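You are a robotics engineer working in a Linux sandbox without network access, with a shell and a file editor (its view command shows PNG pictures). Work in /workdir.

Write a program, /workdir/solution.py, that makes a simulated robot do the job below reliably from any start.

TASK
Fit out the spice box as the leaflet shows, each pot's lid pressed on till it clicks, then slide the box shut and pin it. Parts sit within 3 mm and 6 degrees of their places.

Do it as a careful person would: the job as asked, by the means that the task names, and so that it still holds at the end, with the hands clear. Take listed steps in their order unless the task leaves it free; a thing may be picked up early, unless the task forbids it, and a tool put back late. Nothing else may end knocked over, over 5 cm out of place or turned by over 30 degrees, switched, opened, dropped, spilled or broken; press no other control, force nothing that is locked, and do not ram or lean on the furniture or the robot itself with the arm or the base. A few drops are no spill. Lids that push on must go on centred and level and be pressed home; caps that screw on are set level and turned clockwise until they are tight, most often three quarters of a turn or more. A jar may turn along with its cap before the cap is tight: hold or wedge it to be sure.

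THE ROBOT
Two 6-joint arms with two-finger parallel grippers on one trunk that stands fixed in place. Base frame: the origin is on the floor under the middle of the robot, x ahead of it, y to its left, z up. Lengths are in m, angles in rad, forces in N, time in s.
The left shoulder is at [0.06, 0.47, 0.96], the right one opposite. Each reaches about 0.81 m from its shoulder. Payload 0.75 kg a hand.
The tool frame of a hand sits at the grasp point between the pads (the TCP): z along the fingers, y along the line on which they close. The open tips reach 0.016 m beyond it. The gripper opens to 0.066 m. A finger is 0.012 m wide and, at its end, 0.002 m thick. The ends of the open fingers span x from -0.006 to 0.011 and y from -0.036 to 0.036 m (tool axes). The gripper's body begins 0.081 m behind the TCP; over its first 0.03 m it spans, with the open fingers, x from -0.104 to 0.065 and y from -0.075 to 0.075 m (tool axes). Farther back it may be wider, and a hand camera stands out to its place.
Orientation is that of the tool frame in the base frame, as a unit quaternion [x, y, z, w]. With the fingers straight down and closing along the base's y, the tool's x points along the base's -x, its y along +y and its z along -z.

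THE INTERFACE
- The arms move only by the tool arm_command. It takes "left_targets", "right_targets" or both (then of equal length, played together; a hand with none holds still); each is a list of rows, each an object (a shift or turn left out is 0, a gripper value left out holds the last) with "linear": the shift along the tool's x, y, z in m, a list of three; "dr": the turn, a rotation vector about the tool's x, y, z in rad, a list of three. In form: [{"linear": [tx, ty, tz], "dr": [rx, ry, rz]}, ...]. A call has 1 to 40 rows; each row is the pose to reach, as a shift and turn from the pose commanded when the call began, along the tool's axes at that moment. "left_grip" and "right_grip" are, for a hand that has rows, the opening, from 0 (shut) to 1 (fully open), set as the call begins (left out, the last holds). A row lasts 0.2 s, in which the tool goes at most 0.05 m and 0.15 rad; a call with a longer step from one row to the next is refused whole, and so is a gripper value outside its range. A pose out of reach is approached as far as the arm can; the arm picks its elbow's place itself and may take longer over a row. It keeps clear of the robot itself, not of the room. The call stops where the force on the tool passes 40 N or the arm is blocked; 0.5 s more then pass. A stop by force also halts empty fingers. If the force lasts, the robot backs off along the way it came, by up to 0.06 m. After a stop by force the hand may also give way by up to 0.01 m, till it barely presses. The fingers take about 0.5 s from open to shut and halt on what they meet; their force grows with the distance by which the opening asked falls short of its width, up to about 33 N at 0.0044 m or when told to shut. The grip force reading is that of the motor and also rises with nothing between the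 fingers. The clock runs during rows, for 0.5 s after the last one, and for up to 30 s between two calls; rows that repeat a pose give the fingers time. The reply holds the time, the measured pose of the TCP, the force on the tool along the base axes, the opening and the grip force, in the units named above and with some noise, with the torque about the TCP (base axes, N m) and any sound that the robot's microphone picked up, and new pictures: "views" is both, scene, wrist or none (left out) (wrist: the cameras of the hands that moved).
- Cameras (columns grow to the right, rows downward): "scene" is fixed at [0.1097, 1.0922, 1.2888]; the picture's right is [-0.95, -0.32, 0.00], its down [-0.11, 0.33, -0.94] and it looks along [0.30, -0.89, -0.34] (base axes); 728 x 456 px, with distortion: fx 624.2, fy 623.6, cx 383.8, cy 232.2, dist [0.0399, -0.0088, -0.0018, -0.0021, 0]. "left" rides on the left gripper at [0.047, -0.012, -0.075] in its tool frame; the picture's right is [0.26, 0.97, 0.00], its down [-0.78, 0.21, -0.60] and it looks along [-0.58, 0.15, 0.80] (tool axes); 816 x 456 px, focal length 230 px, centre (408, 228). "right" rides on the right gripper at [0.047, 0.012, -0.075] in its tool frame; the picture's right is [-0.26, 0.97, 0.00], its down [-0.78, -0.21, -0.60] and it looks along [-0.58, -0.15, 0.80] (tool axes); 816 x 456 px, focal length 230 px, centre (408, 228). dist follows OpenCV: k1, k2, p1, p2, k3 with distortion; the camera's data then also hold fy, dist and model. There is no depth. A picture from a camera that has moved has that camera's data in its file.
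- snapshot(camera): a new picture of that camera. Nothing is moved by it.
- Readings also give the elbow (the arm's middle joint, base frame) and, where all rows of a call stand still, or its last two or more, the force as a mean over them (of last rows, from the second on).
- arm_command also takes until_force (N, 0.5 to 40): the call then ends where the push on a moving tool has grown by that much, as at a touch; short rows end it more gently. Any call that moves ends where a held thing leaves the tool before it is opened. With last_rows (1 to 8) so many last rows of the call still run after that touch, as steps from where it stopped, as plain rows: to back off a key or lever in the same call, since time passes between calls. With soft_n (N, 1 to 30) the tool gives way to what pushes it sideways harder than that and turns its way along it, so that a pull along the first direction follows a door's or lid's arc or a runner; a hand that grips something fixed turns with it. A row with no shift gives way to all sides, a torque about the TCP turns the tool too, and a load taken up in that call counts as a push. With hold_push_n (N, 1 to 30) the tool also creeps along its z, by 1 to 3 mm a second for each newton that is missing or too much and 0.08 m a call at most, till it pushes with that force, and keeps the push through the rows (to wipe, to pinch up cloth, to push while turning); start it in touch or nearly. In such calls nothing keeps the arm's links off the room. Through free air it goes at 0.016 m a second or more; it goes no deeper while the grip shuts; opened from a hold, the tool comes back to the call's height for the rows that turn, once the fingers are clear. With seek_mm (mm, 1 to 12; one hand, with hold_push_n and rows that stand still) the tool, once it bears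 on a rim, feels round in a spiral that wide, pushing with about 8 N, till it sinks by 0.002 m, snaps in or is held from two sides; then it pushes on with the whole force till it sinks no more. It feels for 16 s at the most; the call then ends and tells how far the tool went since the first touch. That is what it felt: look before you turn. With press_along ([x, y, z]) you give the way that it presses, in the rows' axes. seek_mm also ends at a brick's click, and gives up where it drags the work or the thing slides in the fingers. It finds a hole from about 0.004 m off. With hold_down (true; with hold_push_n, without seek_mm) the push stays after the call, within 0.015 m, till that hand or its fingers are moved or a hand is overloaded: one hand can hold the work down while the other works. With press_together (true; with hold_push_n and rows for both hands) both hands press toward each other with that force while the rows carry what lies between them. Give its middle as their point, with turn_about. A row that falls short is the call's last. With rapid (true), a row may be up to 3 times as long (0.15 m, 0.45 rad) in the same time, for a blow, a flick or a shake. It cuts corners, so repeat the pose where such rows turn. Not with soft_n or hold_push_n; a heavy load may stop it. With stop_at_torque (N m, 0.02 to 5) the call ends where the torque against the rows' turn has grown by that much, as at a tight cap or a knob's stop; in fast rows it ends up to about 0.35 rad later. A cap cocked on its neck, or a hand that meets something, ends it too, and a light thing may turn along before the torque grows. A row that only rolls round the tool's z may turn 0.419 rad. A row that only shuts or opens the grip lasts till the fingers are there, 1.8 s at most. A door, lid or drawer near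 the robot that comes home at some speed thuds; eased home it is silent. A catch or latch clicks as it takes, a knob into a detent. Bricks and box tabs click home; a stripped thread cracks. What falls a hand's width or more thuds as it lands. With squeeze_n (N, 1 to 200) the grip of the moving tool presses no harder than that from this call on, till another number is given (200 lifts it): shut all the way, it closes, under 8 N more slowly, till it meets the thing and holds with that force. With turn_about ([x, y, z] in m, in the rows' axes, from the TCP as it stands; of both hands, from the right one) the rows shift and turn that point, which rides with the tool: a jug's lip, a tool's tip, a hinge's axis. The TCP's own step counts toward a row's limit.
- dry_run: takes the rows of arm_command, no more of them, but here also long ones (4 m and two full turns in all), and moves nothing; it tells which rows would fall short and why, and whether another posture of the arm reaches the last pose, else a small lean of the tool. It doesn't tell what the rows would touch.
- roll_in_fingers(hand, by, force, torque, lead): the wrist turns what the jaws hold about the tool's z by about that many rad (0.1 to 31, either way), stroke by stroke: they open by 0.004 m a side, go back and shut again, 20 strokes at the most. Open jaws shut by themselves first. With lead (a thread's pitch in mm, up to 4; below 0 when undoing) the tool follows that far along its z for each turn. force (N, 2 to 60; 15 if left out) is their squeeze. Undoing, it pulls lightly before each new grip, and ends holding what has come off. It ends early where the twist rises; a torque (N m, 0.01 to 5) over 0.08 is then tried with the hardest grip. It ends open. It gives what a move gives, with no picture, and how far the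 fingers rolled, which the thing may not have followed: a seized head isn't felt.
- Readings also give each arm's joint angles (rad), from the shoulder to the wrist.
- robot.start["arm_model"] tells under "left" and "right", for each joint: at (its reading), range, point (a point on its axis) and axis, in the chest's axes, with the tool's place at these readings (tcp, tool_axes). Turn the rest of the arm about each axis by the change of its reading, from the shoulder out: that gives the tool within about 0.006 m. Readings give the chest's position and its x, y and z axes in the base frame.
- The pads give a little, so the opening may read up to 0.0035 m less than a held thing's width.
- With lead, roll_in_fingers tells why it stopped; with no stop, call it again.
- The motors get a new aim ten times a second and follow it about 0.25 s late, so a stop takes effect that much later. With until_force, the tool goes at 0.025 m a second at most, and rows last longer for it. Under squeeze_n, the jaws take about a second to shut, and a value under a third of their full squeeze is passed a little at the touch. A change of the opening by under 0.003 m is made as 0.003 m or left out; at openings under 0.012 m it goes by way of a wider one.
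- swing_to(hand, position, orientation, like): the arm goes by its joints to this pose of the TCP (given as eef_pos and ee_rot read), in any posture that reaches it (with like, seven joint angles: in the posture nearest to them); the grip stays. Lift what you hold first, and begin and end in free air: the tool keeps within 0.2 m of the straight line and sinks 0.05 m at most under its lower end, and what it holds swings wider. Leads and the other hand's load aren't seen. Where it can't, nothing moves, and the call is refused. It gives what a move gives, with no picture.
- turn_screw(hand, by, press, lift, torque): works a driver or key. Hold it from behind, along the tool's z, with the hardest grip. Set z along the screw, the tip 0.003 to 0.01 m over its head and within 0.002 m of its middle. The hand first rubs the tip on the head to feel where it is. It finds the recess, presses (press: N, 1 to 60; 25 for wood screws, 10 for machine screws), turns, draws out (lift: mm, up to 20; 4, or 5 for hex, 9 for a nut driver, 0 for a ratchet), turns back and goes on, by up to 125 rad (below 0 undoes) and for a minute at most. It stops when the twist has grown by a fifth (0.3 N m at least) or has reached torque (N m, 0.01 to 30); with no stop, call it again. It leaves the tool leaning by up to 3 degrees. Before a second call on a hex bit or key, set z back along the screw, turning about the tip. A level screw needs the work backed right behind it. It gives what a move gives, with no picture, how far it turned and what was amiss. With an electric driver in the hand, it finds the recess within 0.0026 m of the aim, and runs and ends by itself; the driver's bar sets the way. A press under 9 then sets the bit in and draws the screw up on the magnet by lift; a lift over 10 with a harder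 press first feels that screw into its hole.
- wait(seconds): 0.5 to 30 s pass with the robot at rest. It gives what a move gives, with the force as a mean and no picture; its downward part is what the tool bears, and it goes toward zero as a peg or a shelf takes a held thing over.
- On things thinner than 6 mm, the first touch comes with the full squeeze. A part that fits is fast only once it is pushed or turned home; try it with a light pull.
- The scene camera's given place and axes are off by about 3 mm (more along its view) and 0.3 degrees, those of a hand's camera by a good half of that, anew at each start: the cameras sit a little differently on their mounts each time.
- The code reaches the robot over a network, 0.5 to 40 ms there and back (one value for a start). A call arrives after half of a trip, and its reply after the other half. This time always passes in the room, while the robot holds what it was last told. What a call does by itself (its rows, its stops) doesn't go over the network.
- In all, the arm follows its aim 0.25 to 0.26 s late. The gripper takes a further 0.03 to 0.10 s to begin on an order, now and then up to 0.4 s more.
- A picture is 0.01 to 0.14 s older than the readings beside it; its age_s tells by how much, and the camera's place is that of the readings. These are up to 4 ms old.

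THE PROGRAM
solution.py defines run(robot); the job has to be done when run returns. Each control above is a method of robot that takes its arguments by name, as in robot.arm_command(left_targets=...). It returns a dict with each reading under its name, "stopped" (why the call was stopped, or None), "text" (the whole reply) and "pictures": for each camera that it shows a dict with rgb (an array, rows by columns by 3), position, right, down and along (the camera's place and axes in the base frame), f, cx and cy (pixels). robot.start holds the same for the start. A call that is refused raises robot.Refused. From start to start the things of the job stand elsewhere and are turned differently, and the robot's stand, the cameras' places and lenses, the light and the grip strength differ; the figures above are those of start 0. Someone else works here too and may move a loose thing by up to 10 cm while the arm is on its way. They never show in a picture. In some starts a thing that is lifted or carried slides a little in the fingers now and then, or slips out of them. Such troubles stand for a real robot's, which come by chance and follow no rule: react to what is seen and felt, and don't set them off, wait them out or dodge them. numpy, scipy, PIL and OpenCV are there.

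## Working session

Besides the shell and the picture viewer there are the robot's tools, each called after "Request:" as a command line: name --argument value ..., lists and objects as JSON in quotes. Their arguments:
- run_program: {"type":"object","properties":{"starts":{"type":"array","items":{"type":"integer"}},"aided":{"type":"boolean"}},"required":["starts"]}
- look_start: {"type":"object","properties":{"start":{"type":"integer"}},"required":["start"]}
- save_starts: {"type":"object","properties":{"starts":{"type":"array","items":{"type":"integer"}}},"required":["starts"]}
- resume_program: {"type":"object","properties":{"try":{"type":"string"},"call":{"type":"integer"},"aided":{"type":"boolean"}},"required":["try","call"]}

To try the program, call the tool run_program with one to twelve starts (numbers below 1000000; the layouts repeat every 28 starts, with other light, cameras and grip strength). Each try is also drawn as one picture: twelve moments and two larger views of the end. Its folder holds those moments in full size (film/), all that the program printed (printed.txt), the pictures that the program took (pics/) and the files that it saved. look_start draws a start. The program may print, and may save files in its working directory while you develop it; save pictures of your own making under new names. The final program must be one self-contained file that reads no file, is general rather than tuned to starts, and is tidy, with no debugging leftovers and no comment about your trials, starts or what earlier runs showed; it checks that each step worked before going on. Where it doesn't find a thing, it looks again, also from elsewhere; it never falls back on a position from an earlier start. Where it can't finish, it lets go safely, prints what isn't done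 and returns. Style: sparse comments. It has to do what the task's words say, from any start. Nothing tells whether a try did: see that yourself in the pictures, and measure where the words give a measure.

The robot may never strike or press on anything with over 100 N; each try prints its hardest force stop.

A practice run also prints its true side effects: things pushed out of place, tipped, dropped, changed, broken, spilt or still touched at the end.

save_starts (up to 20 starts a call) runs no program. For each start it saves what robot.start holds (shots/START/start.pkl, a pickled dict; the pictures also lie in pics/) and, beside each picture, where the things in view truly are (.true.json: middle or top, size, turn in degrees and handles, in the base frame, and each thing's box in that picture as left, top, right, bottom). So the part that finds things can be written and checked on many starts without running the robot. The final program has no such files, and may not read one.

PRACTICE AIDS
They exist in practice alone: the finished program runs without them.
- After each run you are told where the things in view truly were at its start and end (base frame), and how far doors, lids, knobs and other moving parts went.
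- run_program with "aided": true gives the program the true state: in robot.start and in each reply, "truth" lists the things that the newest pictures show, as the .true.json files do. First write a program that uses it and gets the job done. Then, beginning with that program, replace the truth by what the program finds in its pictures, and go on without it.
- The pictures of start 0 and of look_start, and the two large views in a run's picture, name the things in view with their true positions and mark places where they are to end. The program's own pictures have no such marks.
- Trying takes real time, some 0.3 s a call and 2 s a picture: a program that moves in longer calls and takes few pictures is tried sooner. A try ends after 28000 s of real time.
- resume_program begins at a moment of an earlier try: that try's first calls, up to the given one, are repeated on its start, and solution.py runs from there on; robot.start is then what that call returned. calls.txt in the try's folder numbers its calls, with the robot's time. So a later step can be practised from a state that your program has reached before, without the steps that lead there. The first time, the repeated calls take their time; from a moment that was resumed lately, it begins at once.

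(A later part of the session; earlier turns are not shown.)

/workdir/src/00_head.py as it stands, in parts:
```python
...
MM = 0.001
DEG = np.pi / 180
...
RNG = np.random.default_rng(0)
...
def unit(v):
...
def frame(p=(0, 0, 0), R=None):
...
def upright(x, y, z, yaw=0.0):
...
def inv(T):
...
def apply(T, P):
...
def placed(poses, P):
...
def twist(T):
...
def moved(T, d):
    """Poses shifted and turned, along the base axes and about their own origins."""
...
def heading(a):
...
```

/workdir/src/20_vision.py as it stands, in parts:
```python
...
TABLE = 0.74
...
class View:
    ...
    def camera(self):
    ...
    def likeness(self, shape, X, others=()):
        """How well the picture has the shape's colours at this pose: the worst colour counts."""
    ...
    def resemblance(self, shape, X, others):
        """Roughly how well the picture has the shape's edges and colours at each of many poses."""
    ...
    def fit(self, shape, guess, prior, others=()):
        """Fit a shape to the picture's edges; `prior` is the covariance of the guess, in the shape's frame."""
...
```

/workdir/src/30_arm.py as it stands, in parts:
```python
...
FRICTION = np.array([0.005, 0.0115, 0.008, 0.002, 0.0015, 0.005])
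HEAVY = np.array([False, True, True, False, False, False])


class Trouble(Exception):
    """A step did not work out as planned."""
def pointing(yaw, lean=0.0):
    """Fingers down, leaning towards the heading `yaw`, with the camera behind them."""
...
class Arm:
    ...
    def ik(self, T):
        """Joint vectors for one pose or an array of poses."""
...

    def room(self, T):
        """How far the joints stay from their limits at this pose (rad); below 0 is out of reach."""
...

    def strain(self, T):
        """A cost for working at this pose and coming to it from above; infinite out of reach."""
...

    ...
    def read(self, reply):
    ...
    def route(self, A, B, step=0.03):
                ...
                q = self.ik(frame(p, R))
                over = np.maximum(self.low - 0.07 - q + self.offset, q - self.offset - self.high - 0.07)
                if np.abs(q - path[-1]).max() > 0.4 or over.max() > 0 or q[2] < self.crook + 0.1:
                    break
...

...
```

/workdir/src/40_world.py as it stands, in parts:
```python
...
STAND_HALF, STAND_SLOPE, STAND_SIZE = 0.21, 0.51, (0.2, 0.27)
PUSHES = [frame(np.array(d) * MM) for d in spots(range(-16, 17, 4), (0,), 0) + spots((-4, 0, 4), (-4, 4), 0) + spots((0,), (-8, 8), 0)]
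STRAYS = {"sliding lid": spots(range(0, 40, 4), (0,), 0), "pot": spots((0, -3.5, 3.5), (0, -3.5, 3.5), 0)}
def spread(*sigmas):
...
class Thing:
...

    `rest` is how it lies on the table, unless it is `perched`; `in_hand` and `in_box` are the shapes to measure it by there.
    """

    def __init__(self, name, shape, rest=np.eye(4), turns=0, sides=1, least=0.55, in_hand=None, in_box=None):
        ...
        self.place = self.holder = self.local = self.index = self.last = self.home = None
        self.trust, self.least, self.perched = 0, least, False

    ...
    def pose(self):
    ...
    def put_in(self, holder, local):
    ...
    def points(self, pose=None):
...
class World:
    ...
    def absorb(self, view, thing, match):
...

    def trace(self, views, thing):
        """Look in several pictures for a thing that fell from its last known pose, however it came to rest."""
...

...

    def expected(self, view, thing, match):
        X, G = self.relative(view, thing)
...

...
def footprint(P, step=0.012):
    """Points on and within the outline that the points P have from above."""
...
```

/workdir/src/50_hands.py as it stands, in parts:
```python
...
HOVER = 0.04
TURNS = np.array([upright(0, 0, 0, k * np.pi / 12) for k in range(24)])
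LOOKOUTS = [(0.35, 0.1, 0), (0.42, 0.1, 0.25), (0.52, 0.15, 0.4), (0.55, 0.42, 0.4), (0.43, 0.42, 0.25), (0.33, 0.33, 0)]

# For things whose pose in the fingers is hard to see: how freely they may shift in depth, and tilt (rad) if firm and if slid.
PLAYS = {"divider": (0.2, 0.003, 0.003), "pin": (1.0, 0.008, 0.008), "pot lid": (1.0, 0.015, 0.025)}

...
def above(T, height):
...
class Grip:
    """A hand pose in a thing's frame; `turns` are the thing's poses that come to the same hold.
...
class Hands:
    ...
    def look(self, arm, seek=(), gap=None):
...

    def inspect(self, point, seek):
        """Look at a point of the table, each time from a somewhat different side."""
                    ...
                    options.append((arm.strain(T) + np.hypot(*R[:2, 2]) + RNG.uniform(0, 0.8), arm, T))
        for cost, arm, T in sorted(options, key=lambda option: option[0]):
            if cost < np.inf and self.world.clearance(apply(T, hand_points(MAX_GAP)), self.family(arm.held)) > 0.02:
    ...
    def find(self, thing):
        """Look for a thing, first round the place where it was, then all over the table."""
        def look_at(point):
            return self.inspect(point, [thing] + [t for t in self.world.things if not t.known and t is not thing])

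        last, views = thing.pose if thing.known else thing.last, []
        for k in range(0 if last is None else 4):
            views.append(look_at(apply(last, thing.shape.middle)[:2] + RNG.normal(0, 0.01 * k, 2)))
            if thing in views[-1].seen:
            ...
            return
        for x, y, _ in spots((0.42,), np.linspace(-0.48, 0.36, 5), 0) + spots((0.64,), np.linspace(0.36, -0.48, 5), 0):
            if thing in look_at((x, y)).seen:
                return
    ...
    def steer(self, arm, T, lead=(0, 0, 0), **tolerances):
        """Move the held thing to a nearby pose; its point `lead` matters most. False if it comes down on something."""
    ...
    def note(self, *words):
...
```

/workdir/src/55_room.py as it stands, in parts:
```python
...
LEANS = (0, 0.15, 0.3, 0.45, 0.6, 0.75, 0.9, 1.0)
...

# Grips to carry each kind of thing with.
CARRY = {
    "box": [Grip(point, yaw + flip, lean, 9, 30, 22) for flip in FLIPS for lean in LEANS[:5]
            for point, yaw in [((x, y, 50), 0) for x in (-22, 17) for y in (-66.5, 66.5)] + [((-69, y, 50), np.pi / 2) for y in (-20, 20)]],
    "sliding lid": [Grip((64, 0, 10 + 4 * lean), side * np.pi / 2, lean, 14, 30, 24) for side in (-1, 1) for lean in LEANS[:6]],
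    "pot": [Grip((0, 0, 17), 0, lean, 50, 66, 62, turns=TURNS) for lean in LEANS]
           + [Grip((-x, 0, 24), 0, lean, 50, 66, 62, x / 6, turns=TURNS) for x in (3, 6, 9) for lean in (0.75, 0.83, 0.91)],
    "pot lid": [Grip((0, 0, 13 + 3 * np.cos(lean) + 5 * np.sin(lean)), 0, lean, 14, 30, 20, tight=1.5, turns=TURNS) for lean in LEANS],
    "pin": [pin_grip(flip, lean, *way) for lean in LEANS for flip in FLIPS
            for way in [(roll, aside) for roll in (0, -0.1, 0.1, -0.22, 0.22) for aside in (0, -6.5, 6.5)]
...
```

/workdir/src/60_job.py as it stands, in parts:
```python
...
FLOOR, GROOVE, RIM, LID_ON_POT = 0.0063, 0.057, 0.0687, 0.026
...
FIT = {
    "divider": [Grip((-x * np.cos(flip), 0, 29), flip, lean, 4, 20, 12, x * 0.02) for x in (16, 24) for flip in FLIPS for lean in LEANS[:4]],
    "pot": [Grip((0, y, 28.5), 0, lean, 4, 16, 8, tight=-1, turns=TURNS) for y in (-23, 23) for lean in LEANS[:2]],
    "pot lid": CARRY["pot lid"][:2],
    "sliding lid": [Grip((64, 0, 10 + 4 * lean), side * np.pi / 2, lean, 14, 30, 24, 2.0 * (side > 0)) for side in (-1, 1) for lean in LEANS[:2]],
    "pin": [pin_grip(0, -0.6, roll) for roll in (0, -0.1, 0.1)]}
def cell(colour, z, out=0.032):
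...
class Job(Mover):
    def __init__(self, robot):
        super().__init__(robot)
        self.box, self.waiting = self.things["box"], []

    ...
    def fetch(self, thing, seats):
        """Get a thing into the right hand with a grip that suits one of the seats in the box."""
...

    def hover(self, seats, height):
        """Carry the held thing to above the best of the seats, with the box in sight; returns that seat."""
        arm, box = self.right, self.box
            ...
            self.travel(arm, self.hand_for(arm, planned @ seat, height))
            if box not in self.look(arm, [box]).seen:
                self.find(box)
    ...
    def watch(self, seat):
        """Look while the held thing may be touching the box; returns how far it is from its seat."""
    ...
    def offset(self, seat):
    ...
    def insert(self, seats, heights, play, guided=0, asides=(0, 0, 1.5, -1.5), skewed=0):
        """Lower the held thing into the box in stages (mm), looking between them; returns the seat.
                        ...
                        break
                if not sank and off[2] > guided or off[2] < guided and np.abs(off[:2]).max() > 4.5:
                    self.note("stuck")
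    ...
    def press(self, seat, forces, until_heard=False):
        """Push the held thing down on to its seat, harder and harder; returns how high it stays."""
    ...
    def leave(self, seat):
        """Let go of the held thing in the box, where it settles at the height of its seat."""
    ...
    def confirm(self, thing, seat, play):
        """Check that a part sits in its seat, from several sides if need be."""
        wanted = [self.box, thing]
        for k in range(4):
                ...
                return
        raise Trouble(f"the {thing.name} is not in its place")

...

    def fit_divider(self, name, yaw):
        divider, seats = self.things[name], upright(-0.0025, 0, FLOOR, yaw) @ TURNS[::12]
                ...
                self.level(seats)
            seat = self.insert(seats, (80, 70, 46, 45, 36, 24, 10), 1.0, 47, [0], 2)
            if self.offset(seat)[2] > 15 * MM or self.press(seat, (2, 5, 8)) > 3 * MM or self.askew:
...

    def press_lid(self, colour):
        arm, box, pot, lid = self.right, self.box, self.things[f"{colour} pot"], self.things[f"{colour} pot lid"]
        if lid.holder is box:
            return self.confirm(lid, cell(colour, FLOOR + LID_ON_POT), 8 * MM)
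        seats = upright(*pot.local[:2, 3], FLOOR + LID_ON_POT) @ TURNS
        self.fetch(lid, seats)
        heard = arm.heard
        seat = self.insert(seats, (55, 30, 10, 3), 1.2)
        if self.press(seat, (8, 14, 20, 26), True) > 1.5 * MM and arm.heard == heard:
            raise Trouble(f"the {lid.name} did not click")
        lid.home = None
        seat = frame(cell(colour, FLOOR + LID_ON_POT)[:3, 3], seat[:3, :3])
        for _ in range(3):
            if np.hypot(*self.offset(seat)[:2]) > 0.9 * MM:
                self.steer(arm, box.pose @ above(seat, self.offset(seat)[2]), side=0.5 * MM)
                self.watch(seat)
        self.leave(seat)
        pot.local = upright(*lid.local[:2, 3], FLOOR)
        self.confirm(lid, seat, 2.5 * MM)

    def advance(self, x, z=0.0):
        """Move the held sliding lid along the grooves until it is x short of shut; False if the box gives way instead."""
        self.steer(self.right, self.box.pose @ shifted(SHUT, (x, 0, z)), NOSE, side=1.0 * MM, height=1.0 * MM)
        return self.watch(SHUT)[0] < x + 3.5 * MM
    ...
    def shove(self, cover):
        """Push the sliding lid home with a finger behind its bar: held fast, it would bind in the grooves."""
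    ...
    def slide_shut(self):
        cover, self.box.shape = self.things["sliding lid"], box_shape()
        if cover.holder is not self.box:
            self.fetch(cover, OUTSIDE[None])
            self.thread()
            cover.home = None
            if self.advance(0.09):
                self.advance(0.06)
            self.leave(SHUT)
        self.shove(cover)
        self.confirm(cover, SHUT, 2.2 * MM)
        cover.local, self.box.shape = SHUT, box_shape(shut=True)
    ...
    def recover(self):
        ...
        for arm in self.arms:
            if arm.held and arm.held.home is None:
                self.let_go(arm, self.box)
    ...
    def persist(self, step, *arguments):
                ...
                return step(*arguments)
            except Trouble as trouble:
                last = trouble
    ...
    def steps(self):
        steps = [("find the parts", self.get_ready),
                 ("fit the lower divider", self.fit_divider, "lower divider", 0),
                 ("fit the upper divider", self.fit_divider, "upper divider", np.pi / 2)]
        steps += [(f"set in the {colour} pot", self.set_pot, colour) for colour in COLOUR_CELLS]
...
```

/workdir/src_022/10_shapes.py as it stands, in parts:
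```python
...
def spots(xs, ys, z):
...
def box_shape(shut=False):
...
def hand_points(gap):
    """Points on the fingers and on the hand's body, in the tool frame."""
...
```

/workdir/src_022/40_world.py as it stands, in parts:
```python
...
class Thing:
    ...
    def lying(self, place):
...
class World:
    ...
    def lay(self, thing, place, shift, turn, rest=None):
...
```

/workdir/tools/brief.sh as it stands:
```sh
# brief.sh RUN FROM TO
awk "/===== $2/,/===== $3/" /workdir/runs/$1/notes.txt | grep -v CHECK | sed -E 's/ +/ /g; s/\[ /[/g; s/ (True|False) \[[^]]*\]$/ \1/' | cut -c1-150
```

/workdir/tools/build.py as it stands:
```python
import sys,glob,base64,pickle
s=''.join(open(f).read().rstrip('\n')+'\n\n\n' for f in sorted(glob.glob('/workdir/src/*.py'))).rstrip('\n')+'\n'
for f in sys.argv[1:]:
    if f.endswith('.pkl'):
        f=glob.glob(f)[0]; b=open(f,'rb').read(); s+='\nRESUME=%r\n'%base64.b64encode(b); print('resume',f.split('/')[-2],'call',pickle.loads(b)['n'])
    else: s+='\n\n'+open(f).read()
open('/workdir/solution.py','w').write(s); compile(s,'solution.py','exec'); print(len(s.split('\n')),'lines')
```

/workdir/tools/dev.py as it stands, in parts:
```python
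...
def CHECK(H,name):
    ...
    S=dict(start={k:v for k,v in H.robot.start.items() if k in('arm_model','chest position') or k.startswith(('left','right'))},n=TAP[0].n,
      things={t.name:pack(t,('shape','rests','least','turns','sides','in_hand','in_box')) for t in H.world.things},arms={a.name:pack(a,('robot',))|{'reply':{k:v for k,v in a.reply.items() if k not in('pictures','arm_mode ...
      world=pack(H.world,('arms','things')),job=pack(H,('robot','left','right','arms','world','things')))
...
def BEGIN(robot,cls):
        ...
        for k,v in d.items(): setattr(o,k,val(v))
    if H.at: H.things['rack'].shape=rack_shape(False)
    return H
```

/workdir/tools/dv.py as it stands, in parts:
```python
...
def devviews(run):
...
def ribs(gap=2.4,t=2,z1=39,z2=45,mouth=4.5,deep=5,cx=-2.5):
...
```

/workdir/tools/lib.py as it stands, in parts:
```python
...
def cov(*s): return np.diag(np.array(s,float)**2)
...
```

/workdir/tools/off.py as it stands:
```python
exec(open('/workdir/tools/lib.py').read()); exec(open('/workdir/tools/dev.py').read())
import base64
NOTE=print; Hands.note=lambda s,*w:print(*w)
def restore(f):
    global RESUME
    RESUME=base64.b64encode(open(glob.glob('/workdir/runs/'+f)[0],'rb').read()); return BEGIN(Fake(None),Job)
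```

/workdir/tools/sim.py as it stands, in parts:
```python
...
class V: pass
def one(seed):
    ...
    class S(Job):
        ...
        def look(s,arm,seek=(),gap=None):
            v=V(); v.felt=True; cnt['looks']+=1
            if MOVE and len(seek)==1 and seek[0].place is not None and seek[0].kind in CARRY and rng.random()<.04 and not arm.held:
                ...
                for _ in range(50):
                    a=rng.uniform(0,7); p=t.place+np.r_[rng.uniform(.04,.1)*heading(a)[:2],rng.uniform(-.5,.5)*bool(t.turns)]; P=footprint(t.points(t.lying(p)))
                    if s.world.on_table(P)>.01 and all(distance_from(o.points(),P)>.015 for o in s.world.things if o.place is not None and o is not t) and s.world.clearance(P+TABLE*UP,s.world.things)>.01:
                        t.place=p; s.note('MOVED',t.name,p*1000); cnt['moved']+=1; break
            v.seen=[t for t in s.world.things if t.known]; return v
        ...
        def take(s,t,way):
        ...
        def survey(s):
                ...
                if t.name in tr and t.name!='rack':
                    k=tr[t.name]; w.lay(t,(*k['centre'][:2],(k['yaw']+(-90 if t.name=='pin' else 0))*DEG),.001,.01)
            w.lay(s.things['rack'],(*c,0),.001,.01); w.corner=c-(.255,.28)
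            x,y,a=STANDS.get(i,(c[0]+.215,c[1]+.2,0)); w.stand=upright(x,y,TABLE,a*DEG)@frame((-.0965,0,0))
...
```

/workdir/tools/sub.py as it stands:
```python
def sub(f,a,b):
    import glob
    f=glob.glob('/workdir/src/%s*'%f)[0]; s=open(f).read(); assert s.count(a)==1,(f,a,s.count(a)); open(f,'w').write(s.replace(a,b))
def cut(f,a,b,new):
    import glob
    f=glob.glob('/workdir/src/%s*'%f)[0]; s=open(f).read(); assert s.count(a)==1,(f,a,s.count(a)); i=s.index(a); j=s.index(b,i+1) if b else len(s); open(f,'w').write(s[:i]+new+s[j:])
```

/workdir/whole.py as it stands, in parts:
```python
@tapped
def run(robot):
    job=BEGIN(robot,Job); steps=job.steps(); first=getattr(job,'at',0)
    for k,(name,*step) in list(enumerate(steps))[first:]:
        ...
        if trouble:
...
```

View /workdir/v/a.png

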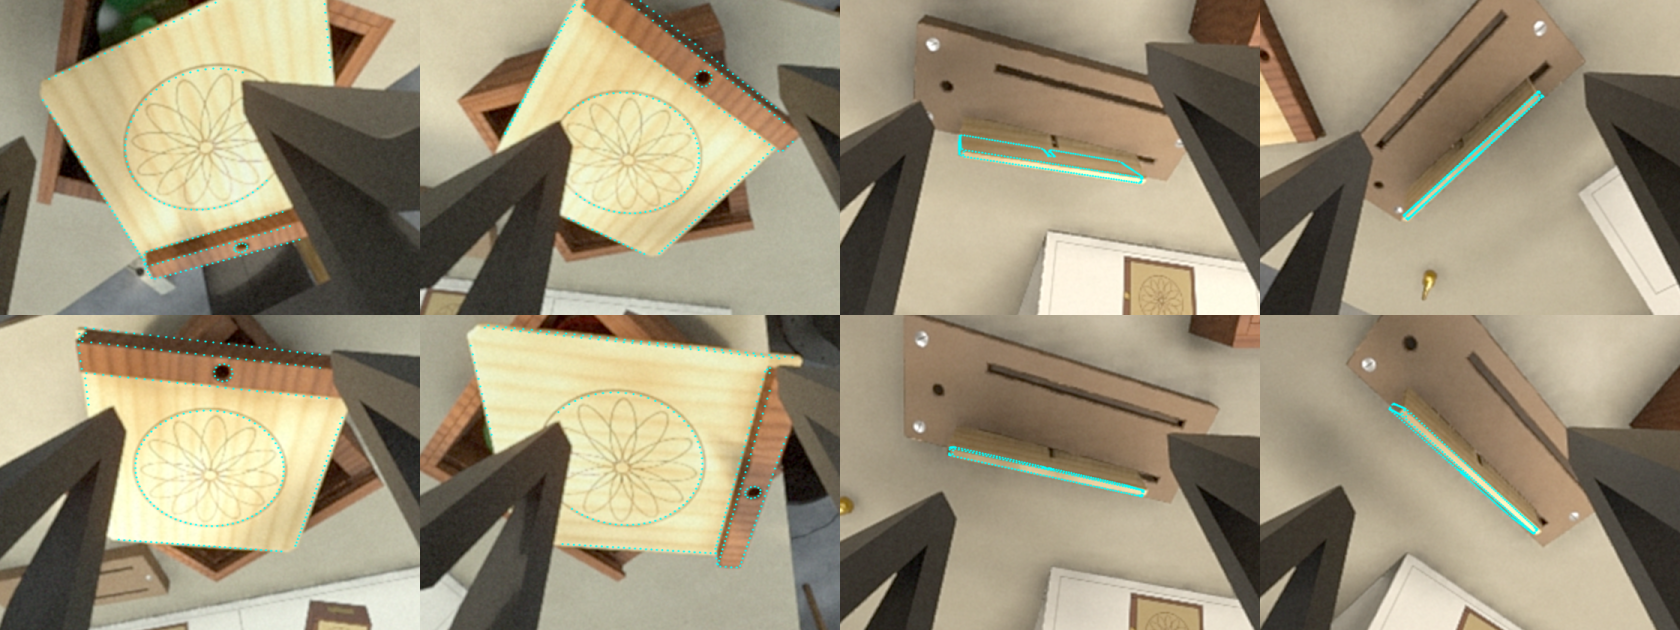

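```bash
cd /workdir && cat > /tmp/e3.py <<'E'
exec(open('/workdir/tools/sub.py').read())
cut('40','    def trace(self','    def expected','''    def guess_fall(self, scenes, thing):
        """Evolve random poses below the thing's last one towards those that resemble the scenes (view, other things)."""
        shape, centre, up = thing.shape, frame(thing.shape.middle), thing.rest[2, :3]
        corners, size = shape.points[::1 + len(shape.points) // 30], np.linalg.norm(shape.high - shape.low)

        def rate(poses):
            poses = poses @ inv(centre)
            sunk = np.maximum(TABLE - 2 * MM - placed(poses, corners)[..., 2].min(1), 0)
            tilt = np.arccos(np.clip(poses[:, 2, :3] @ up, -1, 1))
            score = np.mean([view.resemblance(shape, inv(view.camera) @ poses, others) for view, others in scenes], 0)
            return score * np.exp(-sunk / 0.003 - 0.4 * np.minimum(tilt, 0.4))

        start = thing.last @ centre
        steps = RNG.normal(size=(8000, 6)) * (0.015, 0.015, 0, 0.25, 0.25, 0.5) * RNG.choice((0.3, 1, 3), (8000, 6))
        steps[:, 2] = RNG.uniform(TABLE - start[2, 3], 0.005, 8000)
        poses = moved(np.tile(start, (8000, 1, 1)), steps)
        poses = poses[np.argsort(-rate(poses))[:150]]
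        for stride in np.geomspace(0.008, 0.001, 24):
            n = 1200 // len(poses)
            steps = RNG.normal(size=(len(poses), n, 6)) * (RNG.random((len(poses), n, 6)) < 0.6) * np.repeat((stride, 2.5 * stride / size), 3)
            steps[:, 0] = 0
            tried = moved(np.repeat(poses, n, 0), steps.reshape(-1, 6))
            scores = rate(tried).reshape(-1, n)
            best = np.argsort(-scores.max(1))[:max(len(poses) * 7 // 8, 4)]
            poses = tried[best * n + scores.argmax(1)[best]]
        if hasattr(self, "note"): self.note("guess", thing.name, np.round(scores.max(1)[best] * 100))
        T = poses[0] @ inv(centre)
        return max(T @ TURNS, key=lambda T: T[2, :3] @ up) if len(shape.drums) else T

    def trace(self, views, thing):
        """Look in several pictures for a thing that fell from its last known pose, however it came to rest."""
        near = [t for t in self.things if t.known and np.linalg.norm((t.pose - thing.last)[:2, 3]) < t.shape.radius + 0.15]
        scenes = [(view, [(t.shape, inv(view.camera) @ t.pose) for t in near]) for view in views]
        T, shown = self.guess_fall(scenes, thing), []
        for view, others in scenes:
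            match = view.fit(thing.shape, inv(view.camera) @ T, spread(*[2 * MM] * 3, *[0.04] * 3), others)
            if hasattr(self, "note"): self.note("trace", f"q {match.quality:.2f} seen {match.seen:.2f} like {view.likeness(thing.shape, match.X, others):.2f}", twist(T) * 1000)
            if match.seen > 0.2 and match.quality > thing.least and view.likeness(thing.shape, match.X, others) > 0.5:
                shown.append((view, match))
        if len(shown) < 2:
            return False
        self.lay(thing, T, 0.003, 0.06, perched=True)
        thing.trust = 2
        for view, match in shown:
            self.absorb(view, thing, match)
        return True

''')
sub('50','TURNS = np.array([upright(0, 0, 0, k * np.pi / 12) for k in range(24)])\n','')
sub('40','PUSHES = [','TURNS = np.array([upright(0, 0, 0, k * np.pi / 12) for k in range(24)])\nPUSHES = [')
cut('50','    def inspect(self','        for cost, arm, T in sorted(options','''    def inspect(self, point, seek, earlier=()):
        """Look at a point, from another side than the earlier views did."""
        holding = [arm for arm in self.arms if arm.held]
        point, height = np.r_[point[:2], TABLE + 0.02], 0.12 + 0.05 * bool(holding) + RNG.uniform(0, 0.03)
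        sides = [unit(view.camera[:3, 3] - point) for view in earlier]
        options = []
        for arm in holding or self.arms:
            for R in (pointing(k * np.pi / 6, lean) for k in range(12) for lean in (0, 0.25, 0.5)):
                for ahead in (0.09, 0.0)[:1 + bool(earlier)]:
                    T = frame(point - R @ (-ahead, 0, height), R)
                    apart = min((np.linalg.norm(unit((T @ arm.mount)[:3, 3] - point) - side) for side in sides), default=0)
                    options.append((arm.strain(T) + np.hypot(*R[:2, 2]) + RNG.uniform(0, 0.8) - 4 * min(apart, 0.5), arm, T))
''')
sub('50','''        def look_at(point):
            return self.inspect(point, [thing] + [t for t in self.world.things if not t.known and t is not thing])
''','''        def look_at(point, earlier=()):
            return self.inspect(point, [thing] + [t for t in self.world.things if not t.known and t is not thing], earlier)
''')
sub('50','look_at(apply(last, thing.shape.middle)[:2] + RNG.normal(0, 0.01 * k, 2))','look_at(apply(last, thing.shape.middle) + RNG.normal(0, 0.01 * k, 3), views)')
sub('50','''        for x, y, _ in spots((0.42,)''','''        for point in spots((0.42,)''')
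sub('50','look_at((x, y))','look_at(point)')
cut('60','        wanted = [self.box, thing]','        raise Trouble(f"the {thing.name} is not in its place")','''        wanted, views = [self.box, thing], []
        for k in range(4):
            if k:
                thing.put_in(self.box, seat)
            views.append(self.inspect(thing.pose[:3, 3], wanted, views) if k else self.look(self.right, wanted))
            self.note("confirm", thing.name, thing in views[-1].seen, (thing.local[:3, 3] - seat[:3, 3]) * 1000)
            if thing in views[-1].seen and np.linalg.norm((thing.local - seat)[:2, 3]) < play:
                return
''')
# dividers
sub('60','if not sank and off[2] > guided or off[2] < guided and np.abs(off[:2]).max() > 4.5:','if not sank and off[2] > guided or off[2] < guided and np.abs(off[:2]).max() > 4.5 or abs(off[5]) > 60:')
sub('60','def fit_divider(self, name, yaw):','''def fit_divider(self, name, yaw, between):
        """`between` is the height above its seat (mm) at which it is between the walls but still over their ribs."""''')
sub('60','(80, 70, 46, 45, 36, 24, 10), 1.0, 47, [0], 2)','(80, 70, between + 1, between, *range(between - 9, 15, -12), 10), 1.0, between + 2, [0], 2)')
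sub('60','"lower divider", 0),','"lower divider", 0, 45),')
sub('60','"upper divider", np.pi / 2)]','"upper divider", np.pi / 2, 52)]')
# lids
sub('60','''    def hover(self, seats, height):
        """Carry the held thing to above the best of the seats, with the box in sight; returns that seat."""''','''    def hover(self, seats, height, seek=()):
        """Carry the held thing to above the best of the seats, with the box in sight; returns that seat."""''')
sub('60','if box not in self.look(arm, [box]).seen:','if box not in self.look(arm, [box, *seek]).seen:')
cut('60','    def press_lid(self','    def advance','''    def press_lid(self, colour):
        arm, box, pot, lid = self.right, self.box, self.things[f"{colour} pot"], self.things[f"{colour} pot lid"]
        seats = cell(colour, FLOOR + LID_ON_POT) @ TURNS
        if lid.holder is box:
            self.regrasp(lid)
        else:
            self.fetch(lid, seats)
            self.hover(upright(*pot.local[:2, 3], FLOOR + LID_ON_POT) @ TURNS, 0.058, [pot])
            heard = arm.heard
            self.press(self.insert(upright(*pot.local[:2, 3], FLOOR + LID_ON_POT) @ TURNS, (55, 30, 10, 3), 1.2), (8, 14, 20, 26, 30), True)
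            if arm.heard == heard:
                raise Trouble(f"the {lid.name} did not click")
            lid.home = None
        seat = min(seats, key=lambda seat: abs(self.offset(seat)[5]))
        for _ in range(3):
            if np.hypot(*self.offset(seat)[:2]) > 0.9 * MM:
                self.steer(arm, box.pose @ above(seat, self.offset(seat)[2]), side=0.5 * MM)
                self.watch(seat)
        self.leave(seat)
        pot.local = upright(*lid.local[:2, 3], FLOOR)
        self.confirm(lid, seat, 2.5 * MM)

''')
E
python3 /tmp/e3.py; grep -h "confirm.*lid" runs/02*/notes.txt runs/019*/notes.txt | grep -v sliding | sed -E 's/ +/ /g; s/\[ /[/g' | python3 -c "
import sys,re,numpy as np
R=[]
for l in sys.stdin:
    v=[float(x) for x in l.split('[')[-1].rstrip(']\n').split()]; R.append((np.hypot(*v[:2]),'True' in l))
R=np.array(R); print(len(R),(R[:,1]==0).sum(),np.sort(R[R[:,1]==1,0])[-15:].round(1))"; grep -h "push" runs/02*/notes.txt | awk '{print $4}' | sort -n | uniq -c
```

```text
96 3 [2.2 3.  3.1 3.2 3.2 3.2 3.3 3.4 3.4 3.7 3.8 3.9 4.  4.2 4.3]
     46 2
     46 5
     81 8
      9 14
      2 20
      1 26
```

```bash
cd /workdir && for f in runs/02*/notes.txt runs/019*/notes.txt; do grep -H "confirm.*pot lid" $f | sed -E 's/ +/ /g; s/\[ /[/g; s/runs.//; s/.notes.txt//' | python3 -c "
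import sys,numpy as np
L=list(sys.stdin)
for i,l in enumerate(L):
    v=[float(x) for x in l.split('[')[-1].rstrip(']\n').split()]
    if np.hypot(*v[:2])>2.0 or 'False' in l or i and L[i-1].split()[3]==l.split()[3]: print(l,end='')"; done; cat tools/lids.py
```

```text
022_start137:[474 v142] confirm green pot lid True [-4.3 -0.6 0.1]
022_start137:[476 v143] confirm green pot lid True [3.4 -0.3 -0.1]
022_start137:[478 v144] confirm green pot lid False [0. 0. 0.]
022_start137:[480 v145] confirm green pot lid True [3.9 -0.8 -0. ]
022_start137:[481 v146] confirm green pot lid True [4.1 -0.7 -0. ]
019_start115:[509 v144] confirm green pot lid False [0.4 0.7 0. ]
019_start115:[511 v145] confirm green pot lid True [0. 0.6 0. ]
019_start115:[578 v160] confirm blue pot lid False [-0.4 0.6 0. ]
019_start115:[580 v161] confirm blue pot lid True [-0.1 -0.6 0.1]
019_start116:[362 v105] confirm red pot lid True [3.3 -0.8 0.1]
019_start116:[364 v106] confirm red pot lid True [3.1 -0.8 0.1]
019_start116:[366 v107] confirm red pot lid True [3.2 -0.8 0. ]
019_start116:[368 v108] confirm red pot lid True [3. -0.7 -0. ]
019_start116:[369 v109] confirm red pot lid True [2.9 -0.8 -0. ]
019_start122:[391 v112] confirm red pot lid True [-1.8 1.2 -0.1]
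019_start123:[545 v146] confirm green pot lid True [3.9 0.1 0.1]
019_start123:[547 v147] confirm green pot lid True [3.7 0.2 -0. ]
019_start123:[549 v148] confirm green pot lid True [3.8 -0. -0. ]
019_start123:[551 v149] confirm green pot lid True [3.2 -0.3 0.1]
019_start123:[552 v150] confirm green pot lid True [3.2 -0.2 0.1]
import re,sys,glob
for f in sorted(sum((glob.glob('/workdir/runs/%s*/notes.txt'%a) for a in sys.argv[1:]),[])):
    out=[]
    for sec in open(f).read().split('===== ')[1:]:
        if not sec.startswith('press on'): continue
        s=''
        for l in sec.split('\n'):
            n=re.findall(r'-?\d+\.\d*',l.split('] ',1)[-1].split('[',1)[-1])
            if '] push' in l: s+=' %s:%.0f'%(l.split()[3],-float(n[2]))
            elif '>>' in l: s+=' *' if 'click' in l or 'snap' in l else ' ?'
            elif 'TROUBLE' in l: s+=' T'
            elif 'stuck' in l: s+=' S'
            elif '] rel' in l and float(n[2])<6: s+=' (%.0f)'%float(n[2])
        out.append(s)
    if out: print(f.split('/')[-2][-3:],' |'.join(out))
```

```bash
cd /workdir && cat runs/019_start116/printed.txt | head -20; bash tools/brief.sh 019_start116 "press on the red" "press on the yellow" | tail -22;  bash tools/brief.sh 019_start123 "press on the green" "press on the blue" | tail -22
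```

```text
troubles: ['the red pot lid is not in its place', 'the sliding lid is not in its place', 'the sliding lid is not in its place', 'the pin could not be brought over the box']
[343 v100] >> None ['heard: snap']
[343 v100] push 14 [1.1 1. 0.3 5.2 0.6 -1.6]
[345 v101] feel red pot lid q 0.64 0.77 seen 0.67 gap 12.4 [4.8 0.3 2.2 0.6 -315.1 -0.2]
[345 v101] rel [0.3 0.4 -4.2 -7.9 -317.9 1.2] True
[351 v102] feel red pot lid q 0.59 0.64 seen 0.47 gap 12.4 [2.6 0.1 0.1 -4.9 -361.8 0.3]
[351 v102] rel [2.7 -0.3 -0. 8.2 -48.7 0.4] True
[357 v103] feel red pot lid q 0.63 0.69 seen 0.65 gap 12.4 [2.8 0. 0.3 -6.1 -335.1 -0.2]
[357 v103] rel [-1. 0.3 1.3 5.4 25.5 -3.6] True
[359 v104] feel red pot lid q 0.66 0.66 seen 0.63 gap 12.4 [2.1 0.2 1.2 -1.7 -290.9 0.2]
[359 v104] rel [-0.6 0.3 0.3 -5.5 47.7 -2.5] True
[362 v105] locate red pot lid q 0.78 seen 0.84 like 0.55 [-2.7 -1.3 0.1 3.8 6.8 -0. ]
[362 v105] confirm red pot lid True
[364 v106] locate red pot lid q 0.66 seen 1.00 like 0.97 [-3.1 -0.8 0.1 -1.1 -1.3 -0. ]
[364 v106] confirm red pot lid True
[366 v107] locate red pot lid q 0.72 seen 0.93 like 0.99 [-3.2 -0.9 0. 2. -1.6 -0. ]
[366 v107] confirm red pot lid True
[368 v108] locate red pot lid q 0.68 seen 1.00 like 0.99 [-3. -0.9 -0. 1.4 -2.4 0. ]
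[368 v108] confirm red pot lid True
[368 v108] TROUBLE the red pot lid is not in its place
[369 v109] locate red pot lid q 0.68 seen 1.00 like 0.99 [-2.9 -0.8 -0. 1.1 -2.1 0. ]
[369 v109] confirm red pot lid True
[369 v109] ===== press on the yellow lid
[522 v141] >> None ['heard: snap']
[522 v141] push 8 [1.3 -0.5 0.4 6.4 4.8 -10.8]
[524 v142] feel green pot lid q 0.68 0.68 seen 0.57 gap 12.6 [0.2 0. -2.4 -4.3 -19.5 0.6]
[524 v142] rel [1.6 1.1 0.5 0.3 -7.2 4.9] True
[530 v143] feel green pot lid q 0.64 0.76 seen 0.66 gap 12.6 [4. 0.3 0.8 3.6 -273.1 -0.5]
[530 v143] rel [0.9 0.3 -2.6 -15.7 -252.3 7.9] True
[536 v144] feel green pot lid q 0.69 0.65 seen 0.51 gap 12.6 [2.4 0.2 -0.7 -2.5 -313.5 0.4]
[536 v144] rel [1.8 -1.9 -0.5 5.7 -46.4 -6.5] True
[542 v145] feel green pot lid q 0.71 0.67 seen 0.62 gap 12.6 [2.5 0.2 -1.2 6.7 -306.8 0.4]
[542 v145] rel [0. -0. 1.2 -3.2 2.1 -0.7] True
[545 v146] locate green pot lid q 0.73 seen 0.86 like 0.56 [-4. -0.1 0.1 -1.3 3.2 -0. ]
[545 v146] confirm green pot lid True
[547 v147] locate green pot lid q 0.81 seen 0.73 like 0.92 [-3.7 -0.2 -0. -0.6 -2.9 -0. ]
[547 v147] confirm green pot lid True
[549 v148] locate green pot lid q 0.65 seen 0.73 like 0.94 [-3.8 0. -0. -1. 0.7 -0. ]
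[549 v148] confirm green pot lid True
[551 v149] locate green pot lid q 0.69 seen 0.99 like 0.97 [-3.2 0.3 0.1 2.8 -2.7 -0. ]
[551 v149] confirm green pot lid True
[551 v149] TROUBLE the green pot lid is not in its place
[552 v150] locate green pot lid q 0.69 seen 0.99 like 0.97 [-3.2 0.2 0.1 2.9 -2.6 -0. ]
[552 v150] confirm green pot lid True
[552 v150] ===== press on the blue lid
```

```bash
cd /workdir && cat > /tmp/e4.py <<'E'
exec(open('/workdir/tools/sub.py').read())
sub('40','self.trust, self.least, self.perched = 0, least, False','self.trust, self.least, self.perched, self.joined = 0, least, False, False')
sub('40','''    `rest` is how it lies on the table, unless it is `perched`; `in_hand` and `in_box` are the shapes to measure it by there.
''','''    `rest` is how it lies on the table, unless it is `perched` after a fall; once `joined` to the box it stays there.
    `in_hand` and `in_box` are the shapes to measure it by in those places.
''')
sub('60','''        if lid.holder is box:
            self.regrasp(lid)
''','''        if lid.joined:
            self.find(lid)
            ways = self.ways(lid, FIT[lid.kind], [arm], [pot])
            if not (ways and self.take(lid, ways[0])):
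                raise Trouble(f"the {lid.name} could not be taken again")
''')
sub('60','            lid.home = None\n','            lid.joined = True\n')
sub('60','            cover.home = None\n','            cover.joined = True\n')
sub('60','if arm.held and arm.held.home is None:','if arm.held and arm.held.joined:')
sub('60','        if cover.holder is not self.box:\n','        if not cover.joined:\n')
sub('60','''        self.shove(cover)
''','''        self.shoves += 1
        if self.shoves > 5:
            raise Trouble("the sliding lid is jammed")
        self.shove(cover)
''')
sub('60','self.box, self.waiting = self.things["box"], []','self.box, self.waiting, self.shoves = self.things["box"], [], 0')
sub('60','except Trouble as trouble:','except (Trouble, ValueError, cv2.error) as trouble:')
s=open('/workdir/tools/dev.py').read()
s=s.replace("('shape','rests','least'","('shape','rest','least'")
s=s.replace("    if H.at: H.things","""    if len(H.world.cov)==54:
        old=H.world.cov; idx=list(range(12))+[12+6*k+j for k in range(14) for j in (0,1,5)]; H.world.cov=np.zeros((96,96)); H.world.cov[np.ix_(idx,idx)]=old
        for k,t in enumerate(H.world.things):
            t.index=slice(12+6*k,18+6*k); t.last=None
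            if t.place is not None: t.place=upright(*t.place[:2],TABLE,t.place[2])@t.rest
    if H.things['sliding lid'].holder is H.box and H.at==12: H.box.shape=box_shape(True); H.things['sliding lid'].joined=True
    if H.at: H.things""")
open('/workdir/tools/dev.py','w').write(s)
s=open('/workdir/tools/sim.py').read()
s=s.replace("w.lay(t,(*k['centre'][:2],(k['yaw']+(-90 if t.name=='pin' else 0))*DEG),.001,.01)","w.lay(t,upright(*k['centre'][:2],0,(k['yaw']+(-90 if t.name=='pin' else 0))*DEG)@t.rest,.001,.01)")
s=s.replace("w.lay(s.things['rack'],(*c,0),","w.lay(s.things['rack'],upright(*c,0),")
s=s.replace("p=t.place+np.r_[rng.uniform(.04,.1)*heading(a)[:2],rng.uniform(-.5,.5)*bool(t.turns)]; P=footprint(t.points(t.lying(p)))","p=moved(t.place,np.r_[rng.uniform(.04,.1)*heading(a),0,0,rng.uniform(-.5,.5)*bool(t.turns)]); P=footprint(t.points(p))")
s=s.replace("t.name,p*1000)","t.name,p[:2,3]*1000)")
s=s.replace("v=V(); v.felt=True;","v=V(); v.camera=arm.pose@arm.mount;")
open('/workdir/tools/sim.py','w').write(s)
E
python3 /tmp/e4.py; export OMP_NUM_THREADS=1 OPENBLAS_NUM_THREADS=1; bash tools/brief.sh 022_start139 "set in the green" xx | head -20; cat > /tmp/t2.py <<'E'
exec(open('/workdir/tools/off.py').read())
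J=restore('022_start139/ck_05.pkl'); w=J.world
print(w.corner,twist(w.stand)*1000,J.left.shoulder,J.left.low,J.left.high,J.left.crook,J.left.upper,J.left.fore,J.left.hand)
for t in w.things:
    if t.place is not None: print(t.name,t.pose[:3,3]*1000)
def rmax(grips,arm):
    for r in np.arange(.82,.6,-.002):
        T=upright(*(arm.shoulder[:2]+r*heading(-.9)[:2]),TABLE)
        for g in grips:
            c=arm.strain(T@g.turns@g.tool); k=c.argmin()
            if np.isfinite(c[k]) and apply(T@g.turns[k]@g.tool,hand_points(g.opening))[:,2].min()>TABLE+MM: return round(r,3),round(g.cost,2),arm.ik(T@g.turns[k]@g.tool)
for low in (.3,.2,.1):
    J.left.low[4]=low
    print(low,rmax(CARRY['pot'],J.left),rmax(CARRY['pot lid'],J.left))
    print(rmax([Grip((-x,0,24),0,lean,50,66,62,x/6,turns=TURNS) for x in (9,12) for lean in (.75,.83,.91,1.0,1.1)],J.left))
E
python3 /tmp/t2.py
```

```text
[265 v79] ===== set in the green pot
[266 v79] fetch green pot None
[266 v79] relocate green pot present 14.24 ('right', np.float64(1.84), 0.75, array([436. , -156. , -523.6]), 'total 0.25')
[268 v80] track green pot q 0.14 seen 1.00 like 0.05 False
[268 v80] take green pot True
[269 v80] fetch green pot None
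[271 v81] TROUBLE the green pot could not be taken
[272 v81] fetch green pot None
[274 v82] TROUBLE the green pot could not be taken
[275 v82] fetch green pot None
[277 v83] TROUBLE the green pot could not be taken
[278 v83] fetch green pot None
[280 v84] TROUBLE the green pot could not be taken
[281 v84] fetch green pot None
[283 v85] TROUBLE the green pot could not be taken
[284 v85] fetch green pot None
[286 v86] TROUBLE the green pot could not be taken
[287 v86] fetch green pot None
[289 v87] track yellow pot lid q 0.93 seen 0.29 like 0.00 [3.2 5.4 -0. -1.7 1.3 -0.2]
[289 v87] TROUBLE the green pot could not be taken
[ 0.4 -0.6] [744.  -85.  740.    0.    0.   52.4] [0.1 0.5 1. ] [-3.  -1.7  0.5 -3.   0.3 -3. ] [3.  1.2 3.  3.  2.1 3. ] 0.19574280267154495 0.30585011034819 0.3000080832244358 0.1997416831810526
box [ 436.6 -338.3  740. ]
rack [ 618.3 -288.2  740. ]
sliding lid [ 617.4 -479.4  740. ]
green pot [636.3 -51.7 740. ]
blue pot [406.1  94.4 740. ]
red pot lid [436.1 381.  740. ]
yellow pot lid [584.2  65.7 740. ]
green pot lid [719.1 235.7 740. ]
blue pot lid [647.4 356.4 740. ]
pin [ 521.7 -145.4  747. ]
0.3 (np.float64(0.752), 2.41, array([-0.9,  1.2,  0.8,  0.4,  0.3, -0.5])) (np.float64(0.74), 0.9, array([-0.9,  1.2,  0.8,  0.4,  0.3, -0.5]))
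(np.float64(0.754), 2.91, array([-0.9,  1.2,  0.8,  0.4,  0.3, -0.5]))
0.2 (np.float64(0.752), 2.41, array([-0.9,  1.2,  0.8,  0.4,  0.3, -0.5])) (np.float64(0.742), 1.0, array([-0.9,  1.2,  0.9, -1. ,  0.2,  1.1]))
(np.float64(0.758), 3.0, array([-0.9,  1.2,  0.8,  0.8,  0.2, -0.9]))
0.1 (np.float64(0.752), 2.41, array([-0.9,  1.2,  0.8,  0.4,  0.3, -0.5])) (np.float64(0.744), 1.0, array([-0.9,  1.2,  0.8,  0.9,  0.2, -1. ]))
(np.float64(0.76), 3.1, array([-0.9,  1.2,  0.9,  1.9,  0.1, -2. ]))
```

```bash
cd /workdir && cat > /tmp/e5.py <<'E'
exec(open('/workdir/tools/sub.py').read())
cut('30','    def room(self','    def strain','''    def margin(self, q):
        """How far the joints stay from their limits (rad); those that only keep the arm from straightening count less once passed."""
        margins = np.minimum(np.minimum(q, q - self.offset) - self.low, self.high - np.maximum(q, q - self.offset))
        return np.maximum(margins, np.where(SOFT & (q < 1), 0.3 * margins, margins)).min(-1)

    def room(self, T):
        return self.margin(self.ik(T))

''')
sub('30','HEAVY = np.array([False, True, True, False, False, False])\n','HEAVY = np.array([False, True, True, False, False, False])\nSOFT = np.array([False, False, True, False, True, False])\n')
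sub('30','''                over = np.maximum(self.low - 0.07 - q + self.offset, q - self.offset - self.high - 0.07)
                if np.abs(q - path[-1]).max() > 0.4 or over.max() > 0 or q[2] < self.crook + 0.1:''','''                if np.abs(q - path[-1]).max() > 0.4 or self.margin(q) < -0.07 or q[2] < self.crook + 0.1:''')
sub('55','for x in (3, 6, 9) for lean in (0.75, 0.83, 0.91)]','for x in (3, 6, 9, 12) for lean in (0.75, 0.83, 0.91, 1.0)]')
E
python3 /tmp/e5.py; export OMP_NUM_THREADS=1 OPENBLAS_NUM_THREADS=1; sed -i 's/for low in (.3,.2,.1)/for low in (.3,)/' /tmp/t2.py; python3 /tmp/t2.py | tail -2; python3 - <<'E'
exec(open('/workdir/tools/dv.py').read())
st,L,V,th=devviews('022_start139')
for k in (80,81,82,83,84,85,86):
    v=V[k]; T=v.camera@v.d['X']['green pot']; print(v.d['hand'],T[:3,3]*1000,v.arm.offset*1000,np.linalg.norm(T[:2,3]-v.arm.shoulder[:2]))
print(st['arm_model']['right']['range'])
E
```

```text
0.3 (np.float64(0.758), 3.0, array([-0.9,  1.2,  0.8, -0.9,  0.2,  1. ])) (np.float64(0.742), 1.0, array([-0.9,  1.2,  0.9, -1. ,  0.2,  1.1]))
(np.float64(0.758), 3.0, array([-0.9,  1.2,  0.8, -0.9,  0.2,  1. ]))
right [668.89 -10.65 740.  ] [ 10.71   1.1   -7.76  30.11 -61.69   2.75] 0.7626635790987791
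right [669.19 -10.2  740.  ] [  7.85   2.2   -7.94  28.43 -66.37   5.95] 0.7631765431641832
right [669.15 -10.25 740.  ] [  9.73   1.81  -7.71  30.06 -65.46   6.74] 0.7631096036447729
right [669.23 -10.16 740.  ] [  9.72   1.55  -8.29  31.4  -63.66   7.37] 0.7632306307446536
right [669.37 -10.04 740.  ] [  9.85   1.09  -9.01  31.83 -62.53   7.14] 0.7634154250345805
right [669.44  -9.96 740.  ] [ 10.05   1.4   -9.95  33.25 -61.06   6.98] 0.7635191002198449
right [669.43 -10.01 740.  ] [  7.36   2.74  -8.74  29.01 -65.35   7.1 ] 0.763477306147287
[[-3.05433, 3.05433], [-1.81514, 1.22173], [0.0, 0.0], [0.03491, 3.10669], [-3.05433, 3.05433], [-1.8326, 2.19911], [-3.05433, 3.05433]]
```

```bash
cd /workdir && cat > /tmp/e6.py <<'E'
exec(open('/workdir/tools/sub.py').read())
sub('55','''

# Grips to carry each''','''

def far_grips(z):
    """Grips short of the middle of a pot or its lid, for when that is out of reach."""
    return [Grip((-x, 0, z), 0, lean, 2 * np.sqrt(625 - max(x - 5, 0) ** 2), 66, 62, x / 6, turns=TURNS)
            for x in (4, 8, 12, 15, 18) for lean in (0.75, 0.83, 0.91, 1.0)]


# Grips to carry each''')
cut('55','''    "pot": [Grip((0, 0, 17)''','''    "pot lid"''','''    "pot": [Grip((0, 0, 17), 0, lean, 50, 66, 62, turns=TURNS) for lean in LEANS] + far_grips(24),
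''')
sub('55','tight=1.5, turns=TURNS) for lean in LEANS],','tight=1.5, turns=TURNS) for lean in LEANS]\n               + far_grips(9.5),')
E
python3 /tmp/e6.py; export OMP_NUM_THREADS=1 OPENBLAS_NUM_THREADS=1; python3 /tmp/t2.py | tail -2; time python3 tools/sim.py -m 0 1 2 3 4 5 6 7 8 9 10 11
```

```text
0.3 (np.float64(0.764), 4.0, array([-0.8,  1.2,  0.8, -0.9,  0.2,  1. ])) (np.float64(0.754), 3.91, array([-0.9,  1.2,  0.8,  0.5,  0.2, -0.6]))
(np.float64(0.758), 3.0, array([-0.9,  1.2,  0.8, -0.9,  0.2,  1. ]))
0 ok 9s {'calls': 305, 'looks': 165, 'takes': 24, 'moved': 2} box moves 1 troubles 0 box [434.0, -294.0, 90]
1 ok 7s {'calls': 276, 'looks': 151, 'takes': 20, 'moved': 1} box moves 1 troubles 0 box [506.0, -168.0, -120]
2 ok 8s {'calls': 293, 'looks': 158, 'takes': 21, 'moved': 0} box moves 1 troubles 0 box [434.0, -316.0, 90]
3 ok 9s {'calls': 298, 'looks': 160, 'takes': 22, 'moved': 1} box moves 1 troubles 0 box [402.0, -190.0, 105]
4 ok 9s {'calls': 286, 'looks': 154, 'takes': 20, 'moved': 0} box moves 0 troubles 0 box [408.0, -114.0, -89]
5 ok 9s {'calls': 289, 'looks': 157, 'takes': 22, 'moved': 2} box moves 1 troubles 0 box [456.0, -222.0, -135]
6 ok 9s {'calls': 307, 'looks': 164, 'takes': 23, 'moved': 1} box moves 1 troubles 0 box [452.0, -258.0, 105]
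7 ok 8s {'calls': 272, 'looks': 152, 'takes': 21, 'moved': 2} box moves 1 troubles 0 box [384.0, -258.0, 90]
8 ok 9s {'calls': 284, 'looks': 154, 'takes': 20, 'moved': 0} box moves 1 troubles 0 box [402.0, -114.0, -105]
9 ok 8s {'calls': 295, 'looks': 161, 'takes': 23, 'moved': 2} box moves 1 troubles 0 box [452.0, -276.0, 105]
10 ok 9s {'calls': 307, 'looks': 164, 'takes': 23, 'moved': 1} box moves 1 troubles 0 box [420.0, -298.0, 90]
11 ok 11s {'calls': 316, 'looks': 168, 'takes': 26, 'moved': 4} box moves 1 troubles 0 box [452.0, -132.0, -105]
real	0m53.856s
user	1m44.165s
sys	0m0.339s
```

```bash
cd /workdir && python3 tools/build.py tools/dev.py whole.py
```

```text
2024 lines
```

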